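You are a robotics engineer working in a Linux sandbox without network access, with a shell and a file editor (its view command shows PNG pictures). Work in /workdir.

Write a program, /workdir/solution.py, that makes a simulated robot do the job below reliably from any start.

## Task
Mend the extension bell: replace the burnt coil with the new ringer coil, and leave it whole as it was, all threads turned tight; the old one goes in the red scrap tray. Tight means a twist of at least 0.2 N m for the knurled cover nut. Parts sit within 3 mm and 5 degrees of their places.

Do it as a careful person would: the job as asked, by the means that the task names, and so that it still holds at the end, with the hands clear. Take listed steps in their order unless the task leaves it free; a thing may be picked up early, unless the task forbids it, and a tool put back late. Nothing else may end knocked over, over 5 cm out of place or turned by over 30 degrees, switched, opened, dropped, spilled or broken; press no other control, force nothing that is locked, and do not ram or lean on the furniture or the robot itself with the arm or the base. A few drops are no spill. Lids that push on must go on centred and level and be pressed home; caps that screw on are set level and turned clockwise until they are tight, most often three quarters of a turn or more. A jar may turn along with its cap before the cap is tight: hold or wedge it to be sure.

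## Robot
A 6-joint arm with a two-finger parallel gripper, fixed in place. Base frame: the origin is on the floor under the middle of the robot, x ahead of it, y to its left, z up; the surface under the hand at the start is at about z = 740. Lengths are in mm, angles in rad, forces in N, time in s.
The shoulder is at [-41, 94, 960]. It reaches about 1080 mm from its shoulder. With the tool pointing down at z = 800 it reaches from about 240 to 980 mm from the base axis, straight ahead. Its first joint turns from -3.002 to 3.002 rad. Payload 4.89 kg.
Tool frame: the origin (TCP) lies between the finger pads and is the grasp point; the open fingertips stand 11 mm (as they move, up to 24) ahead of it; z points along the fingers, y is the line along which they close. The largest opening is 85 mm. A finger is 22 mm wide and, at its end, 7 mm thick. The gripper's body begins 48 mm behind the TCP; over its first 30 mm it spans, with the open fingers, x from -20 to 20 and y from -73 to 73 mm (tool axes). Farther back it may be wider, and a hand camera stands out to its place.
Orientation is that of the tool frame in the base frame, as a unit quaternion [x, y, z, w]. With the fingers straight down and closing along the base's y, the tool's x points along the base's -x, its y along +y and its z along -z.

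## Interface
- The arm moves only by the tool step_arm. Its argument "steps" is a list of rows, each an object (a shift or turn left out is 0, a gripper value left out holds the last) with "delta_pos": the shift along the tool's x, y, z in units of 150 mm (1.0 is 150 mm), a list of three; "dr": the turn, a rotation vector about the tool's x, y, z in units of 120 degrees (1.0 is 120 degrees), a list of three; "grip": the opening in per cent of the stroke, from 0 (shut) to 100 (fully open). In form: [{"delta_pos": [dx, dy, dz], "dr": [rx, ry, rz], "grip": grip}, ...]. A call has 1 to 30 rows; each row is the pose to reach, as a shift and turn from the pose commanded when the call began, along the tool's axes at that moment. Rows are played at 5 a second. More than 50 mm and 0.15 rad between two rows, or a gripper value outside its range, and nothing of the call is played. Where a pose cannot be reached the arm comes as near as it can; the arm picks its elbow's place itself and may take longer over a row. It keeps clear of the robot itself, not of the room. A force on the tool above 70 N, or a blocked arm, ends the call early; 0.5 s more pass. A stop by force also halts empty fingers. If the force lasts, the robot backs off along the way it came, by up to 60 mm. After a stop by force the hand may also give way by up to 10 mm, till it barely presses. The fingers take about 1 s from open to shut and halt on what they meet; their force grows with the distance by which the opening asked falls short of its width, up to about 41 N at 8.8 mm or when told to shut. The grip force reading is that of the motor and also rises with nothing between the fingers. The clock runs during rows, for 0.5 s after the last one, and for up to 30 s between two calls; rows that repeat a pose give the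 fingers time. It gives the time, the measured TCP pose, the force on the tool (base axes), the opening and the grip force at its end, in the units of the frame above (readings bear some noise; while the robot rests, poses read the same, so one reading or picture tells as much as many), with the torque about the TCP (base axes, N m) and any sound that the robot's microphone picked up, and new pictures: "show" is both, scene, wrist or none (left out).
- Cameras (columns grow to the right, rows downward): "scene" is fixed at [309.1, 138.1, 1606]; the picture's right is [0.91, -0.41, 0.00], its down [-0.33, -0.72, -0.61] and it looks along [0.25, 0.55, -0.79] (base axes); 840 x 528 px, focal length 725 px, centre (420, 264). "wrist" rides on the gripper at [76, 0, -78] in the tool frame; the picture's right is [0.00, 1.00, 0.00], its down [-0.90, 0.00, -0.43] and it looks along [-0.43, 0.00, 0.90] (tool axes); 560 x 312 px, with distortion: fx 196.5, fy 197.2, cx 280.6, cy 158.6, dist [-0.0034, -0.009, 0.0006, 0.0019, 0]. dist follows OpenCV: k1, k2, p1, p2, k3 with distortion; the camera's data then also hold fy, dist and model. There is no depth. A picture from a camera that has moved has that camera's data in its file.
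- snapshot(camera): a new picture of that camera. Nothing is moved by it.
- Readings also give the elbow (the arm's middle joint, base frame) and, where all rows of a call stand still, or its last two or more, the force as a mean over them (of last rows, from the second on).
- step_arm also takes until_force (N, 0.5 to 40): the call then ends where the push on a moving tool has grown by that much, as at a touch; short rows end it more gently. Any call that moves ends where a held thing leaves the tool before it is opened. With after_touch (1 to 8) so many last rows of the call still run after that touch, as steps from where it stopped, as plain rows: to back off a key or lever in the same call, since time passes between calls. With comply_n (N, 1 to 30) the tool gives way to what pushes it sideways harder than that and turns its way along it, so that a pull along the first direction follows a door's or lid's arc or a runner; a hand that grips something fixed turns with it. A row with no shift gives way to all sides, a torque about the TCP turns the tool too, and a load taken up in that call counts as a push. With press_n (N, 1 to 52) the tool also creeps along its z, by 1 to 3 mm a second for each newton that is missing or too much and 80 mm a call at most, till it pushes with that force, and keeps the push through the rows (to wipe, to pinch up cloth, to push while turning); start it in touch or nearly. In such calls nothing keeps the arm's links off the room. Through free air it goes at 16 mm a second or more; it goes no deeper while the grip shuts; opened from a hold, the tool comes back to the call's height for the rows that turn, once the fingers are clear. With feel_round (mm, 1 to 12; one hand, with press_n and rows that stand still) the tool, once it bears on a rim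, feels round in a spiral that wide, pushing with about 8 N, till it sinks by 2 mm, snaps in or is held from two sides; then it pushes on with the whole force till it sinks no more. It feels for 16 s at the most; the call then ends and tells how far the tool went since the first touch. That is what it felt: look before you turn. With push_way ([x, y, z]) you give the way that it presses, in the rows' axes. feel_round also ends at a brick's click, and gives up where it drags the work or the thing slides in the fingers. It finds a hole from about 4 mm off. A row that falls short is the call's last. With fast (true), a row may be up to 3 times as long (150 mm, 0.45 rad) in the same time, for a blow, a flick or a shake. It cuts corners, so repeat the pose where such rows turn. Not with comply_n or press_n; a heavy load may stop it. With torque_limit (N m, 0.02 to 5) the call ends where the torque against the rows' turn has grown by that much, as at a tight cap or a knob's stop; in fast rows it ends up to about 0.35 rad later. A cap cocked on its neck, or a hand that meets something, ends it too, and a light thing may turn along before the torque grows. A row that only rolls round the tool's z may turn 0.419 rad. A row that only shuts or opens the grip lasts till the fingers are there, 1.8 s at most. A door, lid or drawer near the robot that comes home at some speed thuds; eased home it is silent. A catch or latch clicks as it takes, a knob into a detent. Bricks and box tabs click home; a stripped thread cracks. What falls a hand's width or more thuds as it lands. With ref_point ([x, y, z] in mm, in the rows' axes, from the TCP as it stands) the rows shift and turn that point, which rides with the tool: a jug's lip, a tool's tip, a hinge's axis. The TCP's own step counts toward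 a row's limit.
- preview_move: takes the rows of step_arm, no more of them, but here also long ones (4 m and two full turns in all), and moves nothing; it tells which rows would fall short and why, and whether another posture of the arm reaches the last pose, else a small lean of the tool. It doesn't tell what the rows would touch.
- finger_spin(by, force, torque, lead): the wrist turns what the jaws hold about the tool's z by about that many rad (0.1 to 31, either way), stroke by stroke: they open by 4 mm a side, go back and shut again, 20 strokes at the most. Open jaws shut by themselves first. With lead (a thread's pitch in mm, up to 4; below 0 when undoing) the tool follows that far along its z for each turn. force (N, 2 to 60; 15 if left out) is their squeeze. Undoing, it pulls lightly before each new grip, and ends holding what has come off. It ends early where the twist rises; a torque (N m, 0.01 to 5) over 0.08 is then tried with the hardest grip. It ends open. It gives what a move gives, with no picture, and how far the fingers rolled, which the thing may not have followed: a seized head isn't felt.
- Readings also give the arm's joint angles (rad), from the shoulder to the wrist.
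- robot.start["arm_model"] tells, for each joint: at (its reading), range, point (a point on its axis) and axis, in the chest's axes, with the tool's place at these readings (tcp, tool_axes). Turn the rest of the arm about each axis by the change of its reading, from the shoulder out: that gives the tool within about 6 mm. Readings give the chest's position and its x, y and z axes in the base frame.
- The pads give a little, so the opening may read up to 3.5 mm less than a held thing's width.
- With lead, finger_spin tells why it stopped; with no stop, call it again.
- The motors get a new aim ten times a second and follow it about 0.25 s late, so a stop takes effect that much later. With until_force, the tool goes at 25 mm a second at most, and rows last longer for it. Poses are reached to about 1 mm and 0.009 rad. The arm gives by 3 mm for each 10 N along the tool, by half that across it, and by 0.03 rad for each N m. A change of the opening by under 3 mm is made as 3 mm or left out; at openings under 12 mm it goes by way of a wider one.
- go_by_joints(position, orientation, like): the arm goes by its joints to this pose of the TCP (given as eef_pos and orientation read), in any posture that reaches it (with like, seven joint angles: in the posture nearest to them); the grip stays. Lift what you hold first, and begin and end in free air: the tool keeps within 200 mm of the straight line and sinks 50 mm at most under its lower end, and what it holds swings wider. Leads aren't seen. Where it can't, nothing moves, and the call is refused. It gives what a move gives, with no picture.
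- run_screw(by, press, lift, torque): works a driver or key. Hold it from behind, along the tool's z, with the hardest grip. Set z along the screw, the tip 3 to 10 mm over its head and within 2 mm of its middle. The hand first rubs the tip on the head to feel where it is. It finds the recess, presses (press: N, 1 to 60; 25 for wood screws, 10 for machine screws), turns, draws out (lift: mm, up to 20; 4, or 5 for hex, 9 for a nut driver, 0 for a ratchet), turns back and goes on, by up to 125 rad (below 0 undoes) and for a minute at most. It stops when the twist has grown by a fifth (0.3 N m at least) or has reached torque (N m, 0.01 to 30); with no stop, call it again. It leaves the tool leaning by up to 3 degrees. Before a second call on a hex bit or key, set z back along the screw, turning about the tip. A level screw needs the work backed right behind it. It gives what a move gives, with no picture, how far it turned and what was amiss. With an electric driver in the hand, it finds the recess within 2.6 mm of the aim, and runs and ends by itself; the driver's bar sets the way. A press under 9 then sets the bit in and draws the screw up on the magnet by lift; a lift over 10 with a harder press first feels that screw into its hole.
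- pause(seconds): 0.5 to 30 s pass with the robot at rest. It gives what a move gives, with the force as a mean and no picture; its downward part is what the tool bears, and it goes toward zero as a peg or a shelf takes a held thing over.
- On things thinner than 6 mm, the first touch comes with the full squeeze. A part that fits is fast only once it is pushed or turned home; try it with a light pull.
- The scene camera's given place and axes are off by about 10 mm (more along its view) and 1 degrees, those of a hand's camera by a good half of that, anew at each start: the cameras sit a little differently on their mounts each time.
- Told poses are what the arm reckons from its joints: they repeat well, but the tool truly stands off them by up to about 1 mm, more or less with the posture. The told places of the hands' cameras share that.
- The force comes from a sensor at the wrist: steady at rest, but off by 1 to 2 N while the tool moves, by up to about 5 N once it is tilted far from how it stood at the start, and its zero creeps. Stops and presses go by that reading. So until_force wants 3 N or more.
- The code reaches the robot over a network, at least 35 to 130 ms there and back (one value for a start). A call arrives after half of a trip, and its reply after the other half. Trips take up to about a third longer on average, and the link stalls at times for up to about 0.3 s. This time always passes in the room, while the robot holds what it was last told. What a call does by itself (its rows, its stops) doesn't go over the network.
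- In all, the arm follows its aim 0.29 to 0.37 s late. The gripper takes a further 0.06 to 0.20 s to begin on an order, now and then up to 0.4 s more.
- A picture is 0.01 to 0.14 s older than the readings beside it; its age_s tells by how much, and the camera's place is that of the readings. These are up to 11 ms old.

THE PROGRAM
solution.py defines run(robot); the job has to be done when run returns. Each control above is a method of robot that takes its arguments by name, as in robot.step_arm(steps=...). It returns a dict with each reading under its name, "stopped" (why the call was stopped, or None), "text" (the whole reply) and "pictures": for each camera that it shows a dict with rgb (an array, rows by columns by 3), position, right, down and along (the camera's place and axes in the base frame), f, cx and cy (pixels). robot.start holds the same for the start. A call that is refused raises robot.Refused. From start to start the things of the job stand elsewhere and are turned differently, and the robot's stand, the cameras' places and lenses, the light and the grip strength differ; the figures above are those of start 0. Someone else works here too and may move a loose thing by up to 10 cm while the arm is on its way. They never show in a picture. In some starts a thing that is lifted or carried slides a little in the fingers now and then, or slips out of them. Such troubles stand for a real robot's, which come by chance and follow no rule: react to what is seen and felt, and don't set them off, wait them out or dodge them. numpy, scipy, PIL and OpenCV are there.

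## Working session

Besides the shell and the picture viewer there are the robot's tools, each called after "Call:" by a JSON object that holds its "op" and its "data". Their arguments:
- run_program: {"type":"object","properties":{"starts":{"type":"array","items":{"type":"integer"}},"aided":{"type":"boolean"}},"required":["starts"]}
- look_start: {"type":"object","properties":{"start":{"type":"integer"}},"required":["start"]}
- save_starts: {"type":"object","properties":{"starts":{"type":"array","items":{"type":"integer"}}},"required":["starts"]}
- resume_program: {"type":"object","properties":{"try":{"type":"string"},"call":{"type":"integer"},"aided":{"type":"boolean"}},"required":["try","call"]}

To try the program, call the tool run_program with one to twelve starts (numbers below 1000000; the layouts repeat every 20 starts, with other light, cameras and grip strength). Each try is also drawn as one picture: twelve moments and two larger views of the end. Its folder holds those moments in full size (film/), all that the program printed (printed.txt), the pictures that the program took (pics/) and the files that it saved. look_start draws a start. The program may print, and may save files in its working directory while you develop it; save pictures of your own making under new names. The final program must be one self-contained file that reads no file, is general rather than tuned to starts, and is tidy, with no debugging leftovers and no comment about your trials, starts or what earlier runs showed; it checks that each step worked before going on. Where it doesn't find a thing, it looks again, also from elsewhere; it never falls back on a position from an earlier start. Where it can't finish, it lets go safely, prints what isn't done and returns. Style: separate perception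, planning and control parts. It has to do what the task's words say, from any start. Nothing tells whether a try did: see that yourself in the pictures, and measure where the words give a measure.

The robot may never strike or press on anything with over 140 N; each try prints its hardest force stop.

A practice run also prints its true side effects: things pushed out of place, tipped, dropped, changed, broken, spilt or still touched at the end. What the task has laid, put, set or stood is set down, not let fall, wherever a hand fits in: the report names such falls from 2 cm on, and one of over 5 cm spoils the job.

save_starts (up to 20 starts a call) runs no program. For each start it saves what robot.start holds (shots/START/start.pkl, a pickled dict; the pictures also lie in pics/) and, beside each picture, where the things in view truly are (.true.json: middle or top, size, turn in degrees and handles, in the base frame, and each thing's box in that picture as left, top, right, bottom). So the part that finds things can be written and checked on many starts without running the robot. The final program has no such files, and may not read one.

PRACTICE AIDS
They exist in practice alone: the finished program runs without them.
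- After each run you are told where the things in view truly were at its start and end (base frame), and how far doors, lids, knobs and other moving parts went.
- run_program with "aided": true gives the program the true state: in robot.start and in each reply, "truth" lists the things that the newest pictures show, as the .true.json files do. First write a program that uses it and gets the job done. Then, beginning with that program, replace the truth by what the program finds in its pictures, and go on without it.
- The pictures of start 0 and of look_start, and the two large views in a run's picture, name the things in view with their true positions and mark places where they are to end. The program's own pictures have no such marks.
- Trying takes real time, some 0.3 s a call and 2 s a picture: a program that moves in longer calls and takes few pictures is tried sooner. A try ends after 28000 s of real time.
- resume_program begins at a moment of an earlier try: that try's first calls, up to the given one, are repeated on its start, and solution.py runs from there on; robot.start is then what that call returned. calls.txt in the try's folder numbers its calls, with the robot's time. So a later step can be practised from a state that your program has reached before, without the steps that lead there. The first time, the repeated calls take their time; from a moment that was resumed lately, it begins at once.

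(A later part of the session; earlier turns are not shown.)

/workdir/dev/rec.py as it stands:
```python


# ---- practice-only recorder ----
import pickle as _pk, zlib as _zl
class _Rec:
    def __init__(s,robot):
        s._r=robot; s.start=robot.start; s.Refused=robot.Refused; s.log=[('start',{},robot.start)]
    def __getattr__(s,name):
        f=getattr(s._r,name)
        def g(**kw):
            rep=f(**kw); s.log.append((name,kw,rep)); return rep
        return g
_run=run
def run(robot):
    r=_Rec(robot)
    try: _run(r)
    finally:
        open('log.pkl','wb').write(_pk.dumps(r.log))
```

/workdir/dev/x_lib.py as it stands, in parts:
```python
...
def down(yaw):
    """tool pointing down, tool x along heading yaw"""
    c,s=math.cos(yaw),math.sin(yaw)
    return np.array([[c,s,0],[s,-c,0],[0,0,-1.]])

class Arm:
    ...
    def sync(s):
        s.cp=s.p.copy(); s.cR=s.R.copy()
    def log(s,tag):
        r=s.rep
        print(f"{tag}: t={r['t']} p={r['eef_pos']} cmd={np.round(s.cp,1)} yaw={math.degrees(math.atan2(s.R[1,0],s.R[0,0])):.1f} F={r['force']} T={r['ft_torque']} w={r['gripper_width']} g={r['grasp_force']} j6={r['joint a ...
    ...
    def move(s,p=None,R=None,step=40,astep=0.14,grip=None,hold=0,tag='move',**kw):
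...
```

View /tmp/a.png

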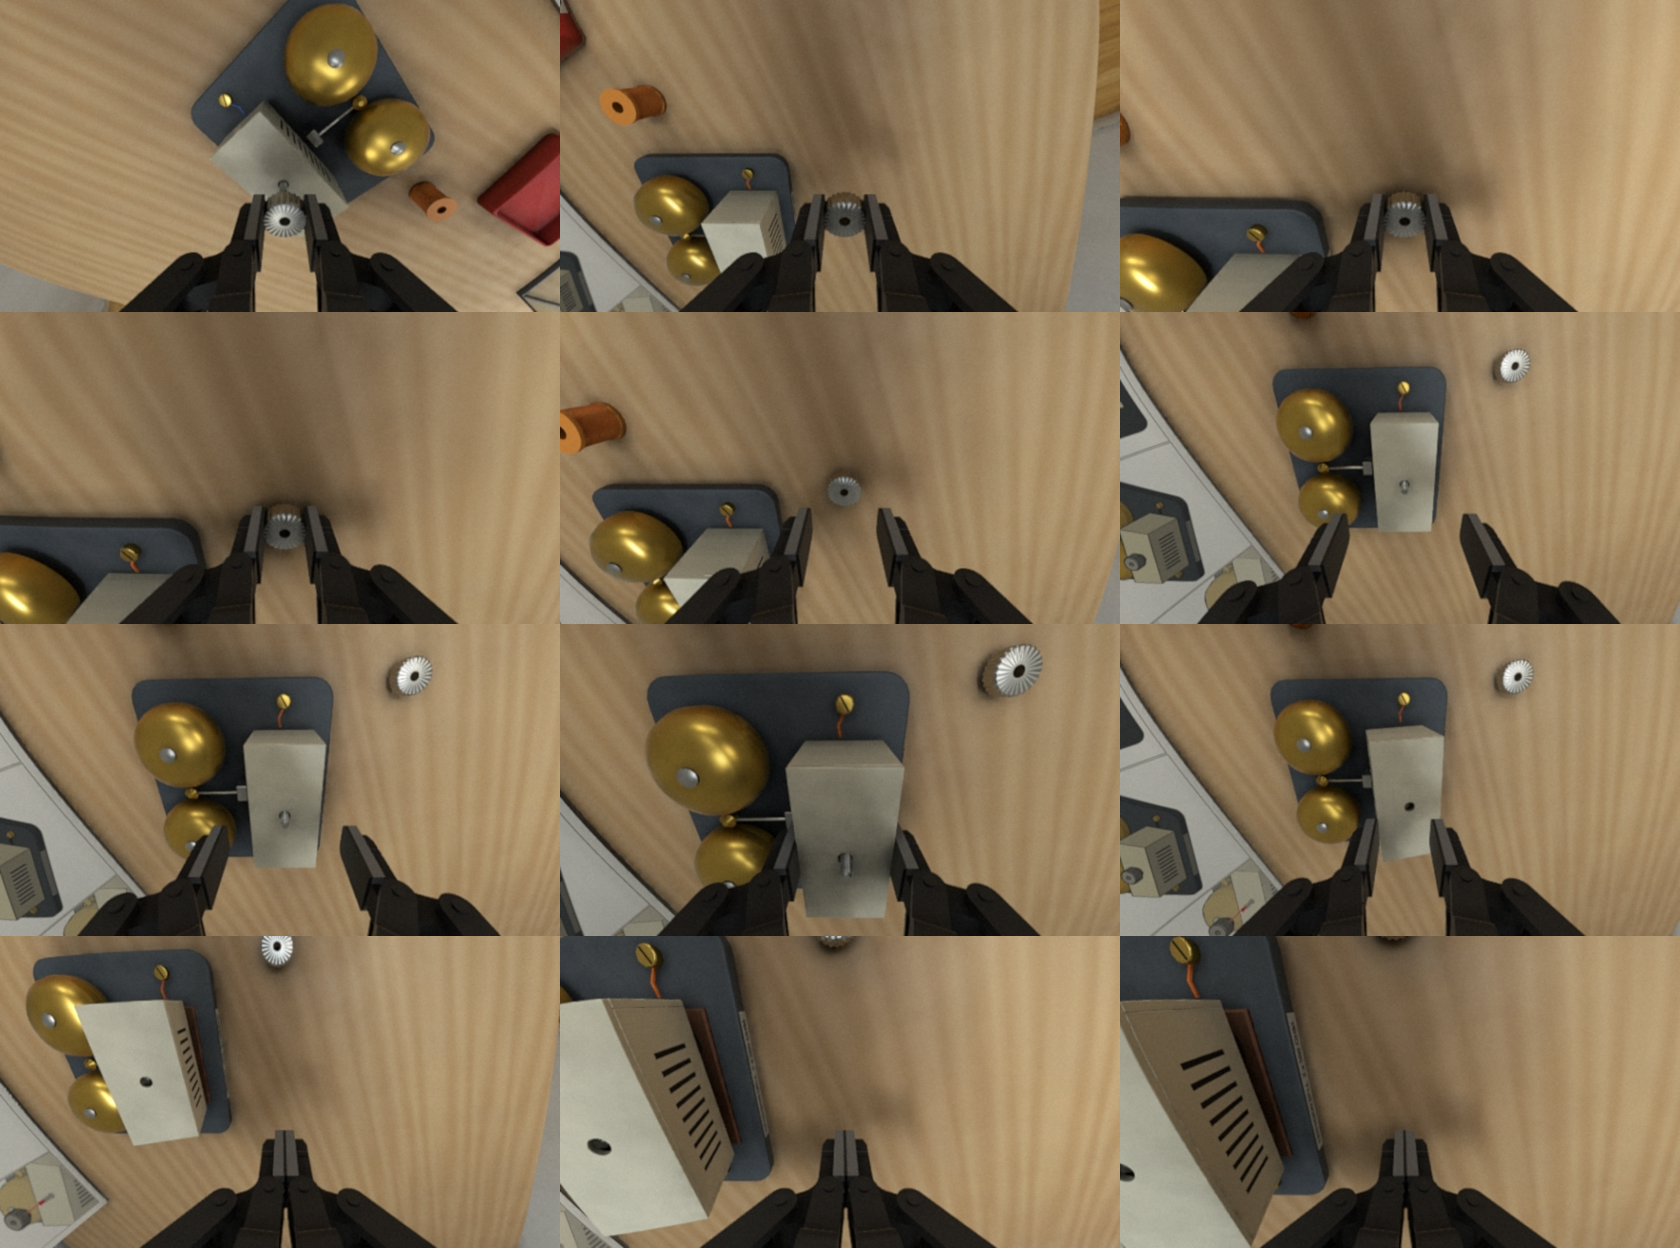

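```bash
cd /workdir/dev && cat > e6.py <<'EOF'
def rolls(a,ang,dz,grip=None,per=0.4,**kw):
    n=max(1,math.ceil(abs(ang)/per))
    poses=[(a.cp+[0,0,dz*k/n],a.cR@Rot.from_rotvec([0,0,ang*k/n]).as_matrix()) for k in range(1,n+1)]
    rows=[{'delta_pos':[0,0,-dz*k/n/150],'dr':[0,0,ang*k/n/(2*math.pi/3)]} for k in range(1,n+1)]
    a.take(a.r.step_arm(steps=rows,**kw)); a.cp,a.cR=poses[-1]
    if a.rep['stopped']: a.sync()
    a.log('roll')
def tr(a,*names):
    for t in a.rep['truth']:
        if t['name'] in names: print('   ',t['name'],t.get('centre'),t['yaw'],t.get('tilt'))
def Z(p,z): return np.array([p[0],p[1],z],float)
class Lost(Exception): pass
def run(robot):
    a=Arm(robot); known={}
    take0=a.take
    def take(rep):
        take0(rep)
        for t in rep['truth']:
            n=t['name']
            if n=='ringer coil':
                b=known.get('bell base')
                if b is not None and t['centre'][2]==772 and t['tilt']<3 and 'burnt coil' in known and known.get('side') is not None and (np.array(t['centre'])-b['centre'])@ex()*known['side']<0: n='good coil'
                elif b is not None and t['centre'][2]==772 and known.get('side') is None: n='good coil'
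            o=known.get(n)
            if o is not None and n in('bell base','red scrap tray') and np.linalg.norm(np.array(o.get('centre',o.get('top')))-t.get('centre',t.get('top')))>4: print('EVENT moved',n,o,t)
            known[n]=t
        return rep
    a.take=take; take(robot.start)
    yaw=lambda: math.radians(known['bell base']['yaw'])
    ex=lambda: np.array([math.cos(yaw()),math.sin(yaw()),0]); ey=lambda: np.array([-ex()[1],ex()[0],0])
    C=lambda n: np.array(known[n].get('centre',known[n].get('top')),float)
    stud=lambda: C('bell base')-41.2*ey()
    def best(y):
        j=lambda h:(math.atan2(a.cp[1],a.cp[0]-60)-0.2-h+math.pi+math.pi)%(2*math.pi)-math.pi
        return y if abs(j(y))<abs(j(y+math.pi)) else y+math.pi
    def turn(h):
        j=a.rep['joint angles']; cur=math.atan2(a.R[1,0],a.R[0,0]); d=(cur-h+math.pi)%(2*math.pi)-math.pi
        if abs(j[-1]+d)>2.9: d-=math.copysign(2*math.pi,d)
        if abs(d)>0.3: rolls(a,d,0)
        a.cR=a.cR; 
    a.move(C('bell base')+[0,0,200],show='wrist',hold=1)
    h0=best(yaw()); mid=h0-math.pi/2 if h0==yaw() else h0+math.pi/2
    for h,z in ((0,150),(0,70),(-1.3,70),(1.3,100),(1.3,60)):
        c=(C('bell base')+stud())/2; c[2]=810+z
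        hh=math.atan2(c[1],c[0])+math.pi+h
        turn(hh); a.move(c,down(hh),show='wrist',hold=1)
    h0=best(yaw()); H=down(h0); turn(h0)
    def chk():
        if a.rep['stopped'] and 'left the tool' in a.rep['stopped'] or a.w<5: raise Lost()
    def unscrew():
        nut=C('knurled cover nut')
        a.move(Z(nut,845),H,show='wrist',hold=1,grip=48)
        a.move(Z(nut,nut[2]+17.5),step=3,until_force=4,show='wrist')
        for k in range(10):
            rolls(a,2.85-a.rep['joint angles'][-1],0)
            a.move(grip=0,tag='shut')
            rolls(a,-5.7,0.9)
            if a.cp[2]>833:
                a.move(a.cp+[0,0,2],hold=2,tag='pull')
                if a.f[2]>-2.5: break
                a.move(a.cp+[0,0,-2])
            a.move(grip=48,tag='open')
        a.move(a.cp+[0,0,15],step=3,until_force=8,show='wrist'); tr(a,'knurled cover nut'); chk()
    def survey(name):
        p=a.p.copy(); print('EVENT lost',name,'at',p,a.rep['t'])
        a.move(Z(p,max(p[2],880)),grip=100,show='both'); tr(a,name); p=C(name)
        cur=math.atan2(a.R[1,0],a.R[0,0]); s=-np.sign(a.rep['joint angles'][-1])
        for d in (1.2,2.4): turn(cur-s*d); a.move(Z(p,870),down(cur-s*d),show='wrist',hold=1)
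        turn(h0); print('EVENT lies',known[name])
    new=C('ringer coil')
    def spot(cands):
        return max(cands,key=lambda p:min(np.linalg.norm((p-C('ringer coil'))[:2]),np.linalg.norm((p-C('red scrap tray'))[:2])-50,110)+p[0]*0.001)
    pn=spot([stud()+ex()*s*135+ey()*10 for s in(1,-1)]); pc=stud()-ey()*90; py=spot([stud()+ex()*s*140-ey()*60 for s in(1,-1)])
    def put(p,zc,name,grip,f=4):
        turn(h0); chk(); a.move(Z(p,a.cp[2]),H,show='wrist'); chk(); a.move(Z(p,zc+10),show='wrist'); chk(); tr(a,name)
        a.move(Z(p,zc-8),step=2,until_force=f,tag='put '+name,show='wrist'); tr(a,name); chk()
        a.move(grip=grip); a.move(Z(p,zc+45),show='wrist',hold=1); tr(a,name)
    def pick(dz,name,grip,up,anyyaw=False):
        a.move(Z(a.cp,max(870,a.cp[2])))
        p=C(name); a.move(Z(p,870),grip=grip,show='wrist',hold=1)
        if np.linalg.norm(C(name)-p)>4: print('EVENT moved',name,p,C(name))
        p=C(name); z=p[2]+dz
        if known[name]['tilt']>30 and known[name]['tilt']<150: raise SystemExit
        h=h0 if anyyaw else min((math.radians(known[name]['yaw'])+k*math.pi for k in range(-3,4)),key=lambda v:abs(v-h0))
        if abs(h-h0)<0.02: h=h0
        a.move(Z(p,870),down(h)); a.move(Z(p,z+40),show='wrist',hold=1)
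        a.move(Z(p,z),step=10,until_force=6,hold=1); a.move(grip=0,show='wrist',tag='grip '+name); tr(a,name,'bell base'); chk()
        a.move(Z(p,up),step=8,until_force=10,show='wrist',tag='lift'); tr(a,name,'bell base'); chk()
    def fit(pf,z,top,name,grip):
        p=pf(); a.move(Z(p,top+30),down(best(yaw())),hold=1,show='wrist'); chk(); p=pf(); a.move(Z(p,top+4),show='wrist',hold=1); tr(a,name); chk()
        a.move(Z(p,z-3),step=3,until_force=4,tag='fit '+name,show='wrist'); tr(a,name,'bell base'); chk()
        if a.p[2]>z+2.5:
            a.take(robot.step_arm(steps=[{}]*3,press_n=8,feel_round=3,show='wrist')); a.sync(); a.log('feel'); print(a.rep['text'][-200:]); tr(a,name,'bell base')
            a.move(Z(a.cp,z-3),step=3,until_force=4,tag='fit2 '+name,show='wrist'); tr(a,name,'bell base')
        if grip:
            a.move(grip=grip); a.move(Z(p,860),show='wrist',hold=1); tr(a,name)
    def job(name,f):
        for k in range(3):
            try: return f(k)
            except Lost: survey(name)
        raise SystemExit
    try:
        N='knurled cover nut'
        job(N,lambda k:((unscrew() if k==0 else pick(17.5,N,48,850,True)),put(pn,765,N,48)))
        job('coil cover',lambda k:(pick(24.5,'coil cover',85,872),put(pc,789,'coil cover',80)))
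        job('yoke bar',lambda k:(pick(21.5,'yoke bar',45,848),put(py,765.5,'yoke bar',42)))
        known['side']=np.sign((C('burnt coil')-stud())@ex()); print('EVENT side',known['side'])
        job('burnt coil',lambda k:(pick(20,'burnt coil',52,845,True),put(C('red scrap tray'),780,'burnt coil',52)))
        job('ringer coil',lambda k:(pick(20,'ringer coil',60,860,True),fit(lambda:stud()+27*known['side']*ex(),792,832,'ringer coil',52)))
        job('yoke bar',lambda k:(pick(21.5,'yoke bar',45,865),fit(stud,813.5,839.5,'yoke bar',42)))
        job('coil cover',lambda k:(pick(24.5,'coil cover',85,880),fit(stud,802,852,'coil cover',80)))
        job(N,lambda k:(pick(17.5,N,48,865,True),fit(stud,833.5,839,N,0)))
    except SystemExit: return
    a.move(a.cp+[0,0,-1.0],tag='preload')
    for k in range(10):
        rolls(a,2.85-a.rep['joint angles'][-1],-(2.85-a.rep['joint angles'][-1])/6.283,per=0.2,torque_limit=0.12,show='wrist'); tr(a,'knurled cover nut','bell base')
        if a.rep['stopped']: break
        a.move(grip=48); rolls(a,-5.7,0); a.move(grip=0)
    if a.rep['joint angles'][-1]>2: a.move(grip=48); rolls(a,-2,0); a.move(grip=0)
    for k in range(6):
        rolls(a,0.1,0,per=0.05,show='wrist'); tr(a,'knurled cover nut','bell base')
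        if abs(a.rep['ft_torque'][2])>0.33: break
    a.move(grip=48); a.move(Z(a.cp,900),show='both')
EOF
cat x_lib.py e6.py rec.py > ../solution.py
```

```text
(no output)
```

Call:
{"op": "run_program", "data": {"starts": [1,2,6,9], "aided": true}}

```text
start 1: the program ran to its end; ended at 377 s after 171 calls; force stops 0; side effects: none; picture: runs/007_start1/film.png
truly, at the start (base frame, mm): bell base middle [467.0, 508.0, 777.0], turned -125.0 degrees; ringer coil middle [727.0, 458.0, 756.0], turned 26.0 degrees; coil cover middle [434.0, 532.0, 777.0], turned -125.0 degrees; knurled cover nut middle [434.0, 532.0, 810.0], turned -125.0 degrees; red scrap tray top [685.0, 335.0, 744.0], turned -93.0 degrees
truly, at the end (base frame, mm): bell base middle [468.0, 508.0, 777.0], turned -125.0 degrees; coil cover middle [434.0, 531.0, 777.0], turned -125.0 degrees; knurled cover nut middle [434.0, 532.0, 810.0], turned -173.0 degrees; scrap tray middle [685.0, 335.0, 752.0], turned -93.0 degrees
31.9, 826.6] cmd=[433.8 532.  825.7] yaw=59.6 F=[0.1, 0.0, 0.3] T=[0.03, 0.02, 0.02] w=41.0 g=0.1 j6=2.85 stop=None
roll: t=364.8 p=[434.7, 531.7, 826.6] cmd=[433.8 532.  825.7] yaw=26.3 F=[-0.1, -0.3, 0.2] T=[0.07, 0.0, 0.01] w=41.0 g=0.0 j6=-2.852 stop=None
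move: t=366.5 p=[434.5, 532.3, 826.8] cmd=[433.8 532.  825.7] yaw=26.0 F=[-1.4, 1.9, 1.1] T=[0.1, -0.01, 0.02] w=25.8 g=43.7 j6=-2.843 stop=None
roll: t=368.0 p=[434.6, 531.8, 826.7] cmd=[434.6 531.8 826.7] yaw=-6.5 F=[0.0, 0.1, 0.8] T=[0.05, -0.07, -0.12] w=25.8 g=43.2 j6=-2.278 stop=stopped in row 5: the torque grew by the amount asked; the commanded pose is now the measured one
    bell base [468.0, 508.0, 777.0] -125.0 0
    knurled cover nut [434.0, 532.0, 810.0] -159.0 0
roll: t=369.2 p=[434.6, 531.7, 826.7] cmd=[434.6 531.8 826.7] yaw=-11.5 F=[0.1, -0.2, 0.7] T=[-0.1, 0.16, 0.17] w=25.8 g=44.0 j6=-2.19 stop=None
    bell base [468.0, 508.0, 777.0] -125.0 0
    knurled cover nut [434.0, 532.0, 810.0] -164.0 0
roll: t=370.3 p=[434.5, 531.7, 826.7] cmd=[434.6 531.8 826.7] yaw=-17.2 F=[0.1, -0.3, 0.5] T=[0.0, 0.06, 0.31] w=25.8 g=43.9 j6=-2.093 stop=None
    bell base [468.0, 508.0, 777.0] -125.0 0
    knurled cover nut [434.0, 532.0, 810.0] -170.0 0
roll: t=371.5 p=[434.5, 531.6, 826.5] cmd=[434.6 531.8 826.7] yaw=-23.0 F=[-0.2, -0.4, 0.0] T=[0.06, 0.0, 0.3] w=25.8 g=43.4 j6=-1.993 stop=None
    bell base [468.0, 508.0, 777.0] -125.0 0
    knurled cover nut [434.0, 532.0, 810.0] -172.0 0
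roll: t=372.6 p=[434.5, 531.5, 826.5] cmd=[434.6 531.8 826.7] yaw=-29.0 F=[-0.4, -0.4, 0.6] T=[0.04, -0.03, 0.18] w=25.5 g=43.9 j6=-1.887 stop=None
    bell base [468.0, 508.0, 777.0] -125.0 0
    knurled cover nut [434.0, 532.0, 810.0] -172.0 0
roll: t=373.8 p=[434.4, 531.4, 826.4] cmd=[434.6 531.8 826.7] yaw=-34.6 F=[-0.3, -0.6, 0.1] T=[0.07, -0.01, 0.17] w=25.1 g=43.4 j6=-1.791 stop=None
    bell base [468.0, 508.0, 777.0] -125.0 0
    knurled cover nut [434.0, 532.0, 810.0] -172.0 0
roll: t=374.9 p=[434.4, 531.4, 826.5] cmd=[434.6 531.8 826.7] yaw=-39.9 F=[-0.3, 0.5, 0.4] T=[-0.13, 0.07, 0.35] w=25.1 g=43.8 j6=-1.696 stop=None
    bell base [468.0, 508.0, 777.0] -125.0 0
    knurled cover nut [434.0, 532.0, 810.0] -173.0 0
move: t=376.0 p=[434.7, 532.1, 826.4] cmd=[434.6 531.8 826.7] yaw=-40.5 F=[0.2, -0.2, 0.1] T=[0.07, 0.03, 0.01] w=40.7 g=0.0 j6=-1.686 stop=None
move: t=377.1 p=[434.4, 531.6, 900.1] cmd=[434.6 531.8 900. ] yaw=-40.5 F=[-0.2, 0.0, -0.2] T=[0.03, -0.01, 0.01] w=40.7 g=0.0 j6=-1.686 stop=None

start 2: the program ran to its end; ended at 345 s after 164 calls; force stops 0; side effects: none; picture: runs/007_start2/film.png
truly, at the start (base frame, mm): bell base middle [488.0, 512.0, 777.0], turned -89.0 degrees; ringer coil middle [504.0, 668.0, 756.0], turned 22.0 degrees; coil cover middle [447.0, 512.0, 777.0], turned -89.0 degrees; knurled cover nut middle [447.0, 512.0, 810.0], turned -89.0 degrees; red scrap tray top [635.0, 335.0, 744.0], turned -93.0 degrees; scrap tray middle [635.0, 335.0, 752.0], turned -93.0 degrees
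truly, at the end (base frame, mm): bell base middle [488.0, 512.0, 777.0], turned -89.0 degrees; coil cover middle [446.0, 511.0, 777.0], turned -89.0 degrees; knurled cover nut middle [447.0, 511.0, 810.0], turned -99.0 degrees; burnt coil middle [636.0, 335.0, 760.0], turned -89.0 degrees; red scrap tray top [635.0, 335.0, 744.0], turned -93.0 degrees; scrap tray middle [635.0, 335.0, 752.0], turned -93.0 degrees; bell leaflet middle [830.0, 669.0, 873.0], turned -75.0 degrees
d cover nut [447.0, 511.0, 811.0] -124.0 0
move: t=321.4 p=[446.8, 511.4, 827.8] cmd=[446.6 511.6 827.5] yaw=57.8 F=[0.5, -0.2, 0.0] T=[0.01, 0.06, 0.02] w=40.3 g=0.0 j6=2.847 stop=None
roll: t=325.2 p=[446.4, 511.8, 827.8] cmd=[446.6 511.6 827.5] yaw=24.5 F=[0.6, -0.2, 0.0] T=[0.02, 0.09, 0.01] w=40.3 g=0.1 j6=-2.854 stop=None
move: t=326.7 p=[446.6, 511.5, 827.8] cmd=[446.6 511.6 827.5] yaw=24.5 F=[1.2, -1.6, 0.6] T=[0.0, 0.06, 0.02] w=26.0 g=45.9 j6=-2.855 stop=None
roll: t=333.4 p=[446.7, 511.4, 826.8] cmd=[446.7 511.4 826.8] yaw=62.7 F=[1.2, -0.3, -0.2] T=[0.07, 0.17, -0.12] w=26.0 g=45.6 j6=2.761 stop=stopped in row 29: the torque grew by the amount asked; the commanded pose is now the measured one
    bell base [488.0, 512.0, 777.0] -89.0 0
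    knurled cover nut [447.0, 511.0, 810.0] -86.0 0
move: t=334.7 p=[446.7, 511.4, 826.9] cmd=[446.7 511.4 826.8] yaw=62.8 F=[0.7, -0.5, 0.1] T=[0.05, 0.09, 0.01] w=40.3 g=0.1 j6=2.759 stop=None
roll: t=336.5 p=[446.8, 511.4, 826.8] cmd=[446.7 511.4 826.8] yaw=177.4 F=[0.6, -0.5, -0.2] T=[0.06, 0.08, 0.01] w=40.3 g=0.1 j6=0.759 stop=None
move: t=338.0 p=[446.9, 511.6, 826.8] cmd=[446.7 511.4 826.8] yaw=177.4 F=[0.4, 0.4, 0.0] T=[0.07, 0.04, 0.01] w=25.7 g=45.7 j6=0.759 stop=None
roll: t=339.1 p=[446.8, 511.5, 826.5] cmd=[446.7 511.4 826.8] yaw=171.9 F=[0.2, -0.5, 0.1] T=[0.05, 0.04, 0.14] w=25.1 g=45.7 j6=0.855 stop=None
    bell base [488.0, 512.0, 777.0] -89.0 0
    knurled cover nut [447.0, 511.0, 810.0] -86.0 0
roll: t=340.3 p=[446.8, 511.5, 826.5] cmd=[446.7 511.4 826.8] yaw=166.4 F=[0.5, -0.6, -0.1] T=[0.08, 0.06, 0.19] w=25.1 g=45.4 j6=0.948 stop=None
    bell base [488.0, 512.0, 777.0] -89.0 0
    knurled cover nut [447.0, 511.0, 810.0] -90.0 0
roll: t=341.5 p=[446.8, 511.5, 826.5] cmd=[446.7 511.4 826.8] yaw=160.8 F=[0.0, -0.1, 0.1] T=[0.03, -0.03, 0.28] w=24.8 g=46.4 j6=1.047 stop=None
    bell base [488.0, 512.0, 777.0] -89.0 0
    knurled cover nut [447.0, 511.0, 810.0] -94.0 0
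roll: t=342.6 p=[446.8, 511.5, 826.5] cmd=[446.7 511.4 826.8] yaw=155.4 F=[0.4, 0.1, -0.1] T=[-0.04, 0.05, 0.42] w=25.1 g=45.2 j6=1.141 stop=None
    bell base [488.0, 512.0, 777.0] -89.0 0
    knurled cover nut [447.0, 511.0, 810.0] -98.0 0
move: t=344.0 p=[446.8, 511.5, 826.5] cmd=[446.7 511.4 826.8] yaw=154.7 F=[0.5, 0.3, -0.1] T=[-0.05, 0.06, 0.02] w=40.9 g=0.0 j6=1.154 stop=None
move: t=345.1 p=[446.6, 511.6, 900.6] cmd=[446.7 511.4 900. ] yaw=154.7 F=[0.3, -0.5, -0.2] T=[0.06, 0.03, -0.01] w=40.9 g=0.0 j6=1.154 stop=None

start 6: the program ran to its end; ended at 367 s after 174 calls; force stops 0; side effects: none; picture: runs/007_start6/film.png
truly, at the start (base frame, mm): bell base middle [513.0, 484.0, 777.0], turned -133.0 degrees; ringer coil middle [412.0, 658.0, 756.0], turned 83.0 degrees; coil cover middle [483.0, 512.0, 777.0], turned -133.0 degrees; knurled cover nut middle [483.0, 512.0, 810.0], turned -133.0 degrees; red scrap tray top [635.0, 285.0, 744.0], turned -93.0 degrees; case cover middle [585.0, 20.0, 778.0], turned -88.0 degrees; scrap tray middle [635.0, 285.0, 752.0], turned -93.0 degrees
truly, at the end (base frame, mm): bell base middle [513.0, 484.0, 777.0], turned -133.0 degrees; coil cover middle [483.0, 513.0, 777.0], turned -133.0 degrees; knurled cover nut middle [483.0, 512.0, 810.0], turned 174.0 degrees; scrap tray middle [635.0, 285.0, 752.0], turned -93.0 degrees; bell leaflet middle [847.0, 452.0, 873.0], turned -92.0 degrees
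82.6, 511.7, 828.5] cmd=[482.3 511.6 829. ] yaw=22.1 F=[0.3, 0.0, -0.4] T=[0.02, 0.04, 0.0] w=40.9 g=0.0 j6=-2.85 stop=None
move: t=333.3 p=[482.5, 511.9, 828.6] cmd=[482.3 511.6 829. ] yaw=22.1 F=[-0.3, 0.4, -0.2] T=[0.07, -0.01, 0.01] w=25.2 g=47.4 j6=-2.85 stop=None
roll: t=340.7 p=[482.7, 511.8, 827.7] cmd=[482.3 511.6 828.1] yaw=55.7 F=[-0.2, -0.1, -0.2] T=[0.03, -0.04, 0.04] w=25.2 g=47.8 j6=2.847 stop=None
    bell base [513.0, 484.0, 777.0] -133.0 0
    knurled cover nut [483.0, 512.0, 811.0] -167.0 0
move: t=342.0 p=[482.7, 511.7, 827.7] cmd=[482.3 511.6 828.1] yaw=55.7 F=[0.1, -0.2, -0.3] T=[0.05, 0.02, 0.02] w=40.9 g=0.1 j6=2.847 stop=None
roll: t=345.8 p=[482.6, 511.8, 827.7] cmd=[482.3 511.6 828.1] yaw=22.1 F=[-0.4, -0.2, -0.3] T=[0.04, -0.04, 0.0] w=40.9 g=0.1 j6=-2.85 stop=None
move: t=347.3 p=[482.6, 511.9, 827.8] cmd=[482.3 511.6 828.1] yaw=22.1 F=[-0.4, 0.4, 0.0] T=[0.05, 0.01, 0.01] w=25.5 g=47.8 j6=-2.85 stop=None
roll: t=355.4 p=[483.0, 511.8, 826.8] cmd=[482.3 511.6 827.2] yaw=55.5 F=[0.0, 0.4, 0.0] T=[0.0, 0.02, 0.03] w=25.5 g=47.8 j6=2.848 stop=None
    bell base [513.0, 484.0, 777.0] -133.0 0
    knurled cover nut [483.0, 512.0, 810.0] -134.0 0
move: t=356.8 p=[482.9, 511.7, 826.8] cmd=[482.3 511.6 827.2] yaw=55.5 F=[0.0, 0.0, 0.0] T=[0.01, -0.03, 0.01] w=41.2 g=0.2 j6=2.848 stop=None
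roll: t=360.5 p=[482.8, 511.6, 826.7] cmd=[482.3 511.6 827.2] yaw=21.9 F=[-0.4, -0.3, -0.5] T=[0.06, -0.05, 0.02] w=41.2 g=0.1 j6=-2.845 stop=None
move: t=362.1 p=[482.7, 511.9, 826.8] cmd=[482.3 511.6 827.2] yaw=21.9 F=[-0.3, -0.5, -0.1] T=[0.12, 0.0, 0.03] w=25.5 g=47.9 j6=-2.847 stop=None
roll: t=363.7 p=[482.7, 512.3, 826.3] cmd=[482.7 512.3 826.3] yaw=-18.9 F=[-0.8, -0.1, -0.7] T=[0.12, -0.1, -0.16] w=25.2 g=47.7 j6=-2.135 stop=stopped in row 6: the torque grew by the amount asked; the commanded pose is now the measured one
    bell base [513.0, 484.0, 777.0] -133.0 0
    knurled cover nut [483.0, 512.0, 810.0] 178.0 0
roll: t=364.8 p=[482.7, 512.3, 826.3] cmd=[482.7 512.3 826.3] yaw=-23.1 F=[-0.8, -0.7, 0.8] T=[-0.05, 0.01, 0.37] w=25.2 g=48.0 j6=-2.061 stop=None
    bell base [513.0, 484.0, 777.0] -133.0 0
    knurled cover nut [483.0, 512.0, 810.0] 174.0 0
move: t=366.2 p=[482.7, 512.3, 826.3] cmd=[482.7 512.3 826.3] yaw=-23.7 F=[-0.1, 0.1, -0.1] T=[0.0, -0.02, 0.0] w=40.9 g=0.1 j6=-2.051 stop=None
move: t=367.3 p=[482.3, 512.3, 900.1] cmd=[482.7 512.3 900. ] yaw=-23.7 F=[-0.2, -0.1, -0.6] T=[0.02, -0.04, 0.0] w=40.9 g=0.0 j6=-2.051 stop=None

start 9: the program ran to its end; ended at 342 s after 166 calls; force stops 0; side effects: none; picture: runs/007_start9/film.png
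truly, at the start (base frame, mm): bell base middle [586.0, 609.0, 777.0], turned -113.0 degrees; ringer coil middle [572.0, 460.0, 756.0], turned -11.0 degrees; coil cover middle [548.0, 625.0, 777.0], turned -113.0 degrees; knurled cover nut middle [548.0, 625.0, 810.0], turned -113.0 degrees; red scrap tray top [635.0, 335.0, 744.0], turned -93.0 degrees; scrap tray middle [635.0, 335.0, 752.0], turned -93.0 degrees; case cover middle [585.0, 70.0, 778.0], turned -88.0 degrees
truly, at the end (base frame, mm): bell base middle [586.0, 609.0, 777.0], turned -113.0 degrees; coil cover middle [547.0, 624.0, 777.0], turned -112.0 degrees; knurled cover nut middle [548.0, 625.0, 810.0], turned -150.0 degrees; burnt coil middle [636.0, 335.0, 760.0], turned -113.0 degrees; bell leaflet middle [865.0, 545.0, 873.0], turned -96.0 degrees; scrap tray middle [635.0, 335.0, 752.0], turned -93.0 degrees
623.7, 826.0] cmd=[547.3 623.7 826. ] yaw=61.6 F=[0.1, 0.5, -0.2] T=[-0.1, -0.09, -0.06] w=25.1 g=49.0 j6=2.805 stop=stopped in row 29: the torque grew by the amount asked; the commanded pose is now the measured one
    bell base [586.0, 609.0, 777.0] -113.0 0
    knurled cover nut [548.0, 625.0, 810.0] -131.0 0
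move: t=330.1 p=[547.3, 623.7, 826.0] cmd=[547.3 623.7 826. ] yaw=61.6 F=[0.1, 0.1, -0.4] T=[0.0, 0.0, 0.03] w=40.9 g=0.0 j6=2.803 stop=None
roll: t=331.9 p=[547.4, 623.6, 826.3] cmd=[547.3 623.7 826. ] yaw=176.2 F=[0.4, 0.2, -0.8] T=[-0.02, 0.04, 0.03] w=40.9 g=0.0 j6=0.803 stop=None
move: t=333.4 p=[547.5, 624.1, 826.5] cmd=[547.3 623.7 826. ] yaw=176.3 F=[1.2, 3.0, -0.8] T=[-0.09, 0.06, 0.03] w=25.7 g=48.8 j6=0.801 stop=None
roll: t=334.5 p=[547.4, 624.2, 826.5] cmd=[547.3 623.7 826. ] yaw=170.8 F=[0.9, 0.2, -0.6] T=[0.06, 0.15, 0.13] w=25.7 g=49.2 j6=0.897 stop=None
    bell base [586.0, 609.0, 777.0] -113.0 0
    knurled cover nut [548.0, 625.0, 810.0] -136.0 0
roll: t=335.6 p=[547.4, 624.2, 826.5] cmd=[547.3 623.7 826. ] yaw=165.1 F=[0.6, 0.9, -0.1] T=[0.03, -0.05, 0.25] w=25.7 g=48.5 j6=0.998 stop=None
    bell base [586.0, 609.0, 777.0] -113.0 0
    knurled cover nut [548.0, 625.0, 810.0] -142.0 0
roll: t=336.6 p=[547.5, 624.4, 826.5] cmd=[547.3 623.7 826. ] yaw=159.7 F=[0.8, -0.3, -0.8] T=[-0.05, 0.12, 0.33] w=25.7 g=48.5 j6=1.094 stop=None
    bell base [586.0, 609.0, 777.0] -113.0 0
    knurled cover nut [548.0, 625.0, 810.0] -147.0 0
roll: t=337.7 p=[547.1, 624.6, 826.4] cmd=[547.3 623.7 826. ] yaw=153.8 F=[-1.3, 1.8, -0.1] T=[0.15, -0.05, 0.3] w=26.0 g=48.6 j6=1.197 stop=None
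    bell base [586.0, 609.0, 777.0] -113.0 0
    knurled cover nut [548.0, 625.0, 810.0] -149.0 0
roll: t=338.8 p=[547.7, 624.2, 826.3] cmd=[547.3 623.7 826. ] yaw=148.0 F=[2.8, 3.9, -0.4] T=[-0.21, 0.06, 0.22] w=26.0 g=48.7 j6=1.297 stop=None
    bell base [586.0, 609.0, 777.0] -113.0 0
    knurled cover nut [548.0, 625.0, 810.0] -150.0 0
roll: t=339.9 p=[547.4, 624.4, 826.3] cmd=[547.3 623.7 826. ] yaw=141.9 F=[-0.2, 2.7, -0.4] T=[-0.06, 0.04, 0.11] w=25.7 g=48.7 j6=1.401 stop=None
    bell base [586.0, 609.0, 777.0] -113.0 0
    knurled cover nut [548.0, 625.0, 810.0] -150.0 0
move: t=341.1 p=[547.5, 624.2, 826.2] cmd=[547.3 623.7 826. ] yaw=141.9 F=[0.1, -0.4, -0.6] T=[0.03, -0.01, 0.0] w=41.2 g=0.0 j6=1.401 stop=None
move: t=342.2 p=[547.1, 623.8, 900.6] cmd=[547.3 623.7 900. ] yaw=141.9 F=[0.2, -0.3, -0.5] T=[0.03, 0.01, 0.0] w=41.2 g=0.1 j6=1.401 stop=None
```

```bash
cd /workdir; for s in 1 2 6 9; do echo == $s; grep -A2 -E "EVENT|^feel" runs/007_start$s/printed.txt | cut -c1-210 | grep -vE "^(move|roll|--)"; grep -A3 -E "^fit" runs/007_start$s/printed.txt | grep -vE "^(move|roll|--|    bell base|preload|feel)" | cut -c1-110; done
```

```text
== 1
EVENT side 1.0
feel: t=222.3 p=[433.8, 530.7, 813.2] cmd=[433.8 530.7 813.2] yaw=-125.0 F=[-7.6, 4.4, 7.6] T=[0.0, 0.01, 0.07] w=17.9 g=43.8 j6=-0.213 stop=None
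about the tool's z of: [3.142, -2.793]
the tool went since the first touch: [0.0, -0.6, -0.2]
feel: t=252.4 p=[433.7, 531.1, 801.3] cmd=[433.7 531.1 801.3] yaw=-124.9 F=[-0.2, 0.3, 0.4] T=[0.06, -0.05, 0.05] w=50.2 g=42.6 j6=-0.209 stop=stopped in row 3: it sank and bears again, or is held from two side
on: [-0.0, -0.1, 960.1]
chest axes: [[1.0, 0.0, 0.0], [0.0, 1.0, 0.0], [0.0, 0.0, 1.0]]
fit ringer coil: t=182.3 p=[419.0, 509.2, 791.7] cmd=[419.  509.2 791.7] yaw=-125.0 F=[-0.3, 0.1, 0.4] T=[0.01
    ringer coil [449.0, 554.0, 772.0] -125.0 0
    ringer coil [419.0, 509.0, 772.0] 26.0 0
fit yoke bar: t=204.6 p=[433.7, 531.5, 820.9] cmd=[433.7 531.5 820.9] yaw=-125.0 F=[-0.3, -0.3, -0.8] T=[0.02,
    yoke bar [435.0, 532.0, 800.0] -125.0 0
fit2 yoke bar: t=223.4 p=[433.7, 530.7, 813.2] cmd=[433.7 530.7 813.2] yaw=-125.0 F=[-3.8, 3.9, 0.8] T=[0.04, 
    yoke bar [435.0, 532.0, 793.0] -125.0 0
fit coil cover: t=246.7 p=[436.8, 529.8, 816.1] cmd=[436.8 529.8 816.1] yaw=-124.9 F=[0.0, 0.4, 0.6] T=[-0.01,
    coil cover [437.0, 530.0, 792.0] -125.0 0
fit2 coil cover: t=253.5 p=[433.6, 531.1, 801.3] cmd=[433.6 531.1 801.3] yaw=-124.9 F=[-0.1, 0.1, -0.1] T=[0.0
    coil cover [434.0, 531.0, 778.0] -125.0 0
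fit knurled cover nut: t=274.6 p=[433.8, 532.0, 832.6] cmd=[433.8 532.  832.6] yaw=-124.9 F=[-0.4, 0.3, -2.0] 
    knurled cover nut [434.0, 532.0, 816.0] -150.0 0
== 2
EVENT side 1.0
fit ringer coil: t=180.8 p=[447.1, 483.8, 793.2] cmd=[447.1 483.8 793.2] yaw=-88.9 F=[0.3, 0.0, 0.5] T=[-0.01,
    ringer coil [447.0, 539.0, 772.0] -89.0 0
    ringer coil [447.0, 485.0, 772.0] 22.0 0
fit yoke bar: t=203.3 p=[446.7, 511.7, 813.8] cmd=[446.7 511.7 813.8] yaw=-89.0 F=[0.4, 0.1, 0.1] T=[0.0, 0.0,
    yoke bar [447.0, 511.0, 793.0] -89.0 0
fit coil cover: t=227.4 p=[446.8, 510.7, 802.1] cmd=[446.8 510.7 802.1] yaw=-89.2 F=[0.9, -0.3, 0.6] T=[0.08, 
    coil cover [447.0, 511.0, 778.0] -89.0 0
fit knurled cover nut: t=248.6 p=[446.6, 511.6, 833.6] cmd=[446.6 511.6 833.6] yaw=-88.7 F=[0.3, -0.7, -0.3] T
    knurled cover nut [447.0, 512.0, 816.0] -76.0 0
== 6
EVENT side 1.0
EVENT lost ringer coil at [411.6 658.1 776. ] 171.6
    ringer coil [502.0, 532.0, 772.0] -133.0 0
EVENT lies {'name': 'ringer coil', 'centre': [429.0, 721.0, 756.0], 'size': [28.0, 28.0, 32.0], 'yaw': 83.0, 'tilt': 0, 'foot_top_z': [740.0, 772.0]}
fit ringer coil: t=200.8 p=[464.8, 492.7, 792.0] cmd=[464.8 492.7 792. ] yaw=-133.1 F=[-0.4, -0.3, -0.3] T=[0.
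    ringer coil [502.0, 532.0, 772.0] -133.0 0
    ringer coil [465.0, 493.0, 772.0] 83.0 0
fit yoke bar: t=223.4 p=[482.4, 512.1, 814.2] cmd=[482.4 512.1 814.2] yaw=-133.1 F=[0.1, 0.0, 0.2] T=[0.02, 0.
    yoke bar [483.0, 513.0, 793.0] -133.0 0
fit coil cover: t=247.6 p=[482.8, 512.0, 801.7] cmd=[482.8 512.  801.7] yaw=-132.8 F=[-0.6, -0.6, 2.3] T=[0.0,
    coil cover [483.0, 512.0, 778.0] -133.0 0
fit knurled cover nut: t=268.7 p=[482.3, 511.6, 834.1] cmd=[482.3 511.6 834.1] yaw=-133.2 F=[-0.3, -0.6, 0.3] 
    knurled cover nut [483.0, 512.0, 816.0] -163.0 0
== 9
EVENT side 1.0
fit ringer coil: t=176.6 p=[538.4, 600.2, 791.8] cmd=[538.4 600.2 791.8] yaw=-113.3 F=[0.3, 0.1, -0.1] T=[-0.0
    ringer coil [559.0, 650.0, 772.0] -113.0 0
    ringer coil [538.0, 600.0, 772.0] -11.0 0
fit yoke bar: t=199.5 p=[547.2, 624.3, 812.5] cmd=[547.2 624.3 812.5] yaw=-113.3 F=[1.4, 0.0, 0.1] T=[-0.04, 0
    yoke bar [548.0, 625.0, 793.0] -113.0 0
fit coil cover: t=222.6 p=[547.6, 625.1, 802.2] cmd=[547.6 625.1 802.2] yaw=-112.7 F=[0.3, -0.3, -0.1] T=[0.09
    coil cover [547.0, 625.0, 778.0] -113.0 0
fit knurled cover nut: t=243.3 p=[547.2, 623.0, 832.6] cmd=[547.2 623.  832.6] yaw=-112.8 F=[0.8, 0.3, -0.1] T
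    knurled cover nut [548.0, 625.0, 816.0] -125.0 0
```

```bash
cd /workdir; cat > dev/logs.py <<'EOF'
import pickle, numpy as np
from PIL import Image, ImageDraw
def load(run): return pickle.load(open(f'/workdir/runs/{run}/log.pkl','rb'))
def wrist(log): return [(i,rep) for i,(n,kw,rep) in enumerate(log) if 'wrist' in rep.get('pictures',{})]
def sheet(ims,out,cols,labels=None,sc=1):
    ims=[Image.fromarray(np.ascontiguousarray(i)) for i in ims]
    ims=[i.resize((int(i.width*sc),int(i.height*sc)),Image.BICUBIC) for i in ims]
    w=max(i.width for i in ims);h=max(i.height for i in ims)
    W=Image.new('RGB',(w*cols,h*((len(ims)+cols-1)//cols))); d=ImageDraw.Draw(W)
    for k,i in enumerate(ims):
        W.paste(i,((k%cols)*w,(k//cols)*h))
        if labels: d.text(((k%cols)*w+3,(k//cols)*h+3),str(labels[k]),fill=(0,255,0))
    W.save(out)
EOF
cd dev; python3 -c "
from logs import *
w=wrist(load('007_start2')); print(len(w))
w=w[18:66]
sheet([r['pictures']['wrist']['rgb'][40:290,150:410] for i,r in w],'/tmp/a.png',8,[i for i,r in w],0.92)
"
```

```text
81
```

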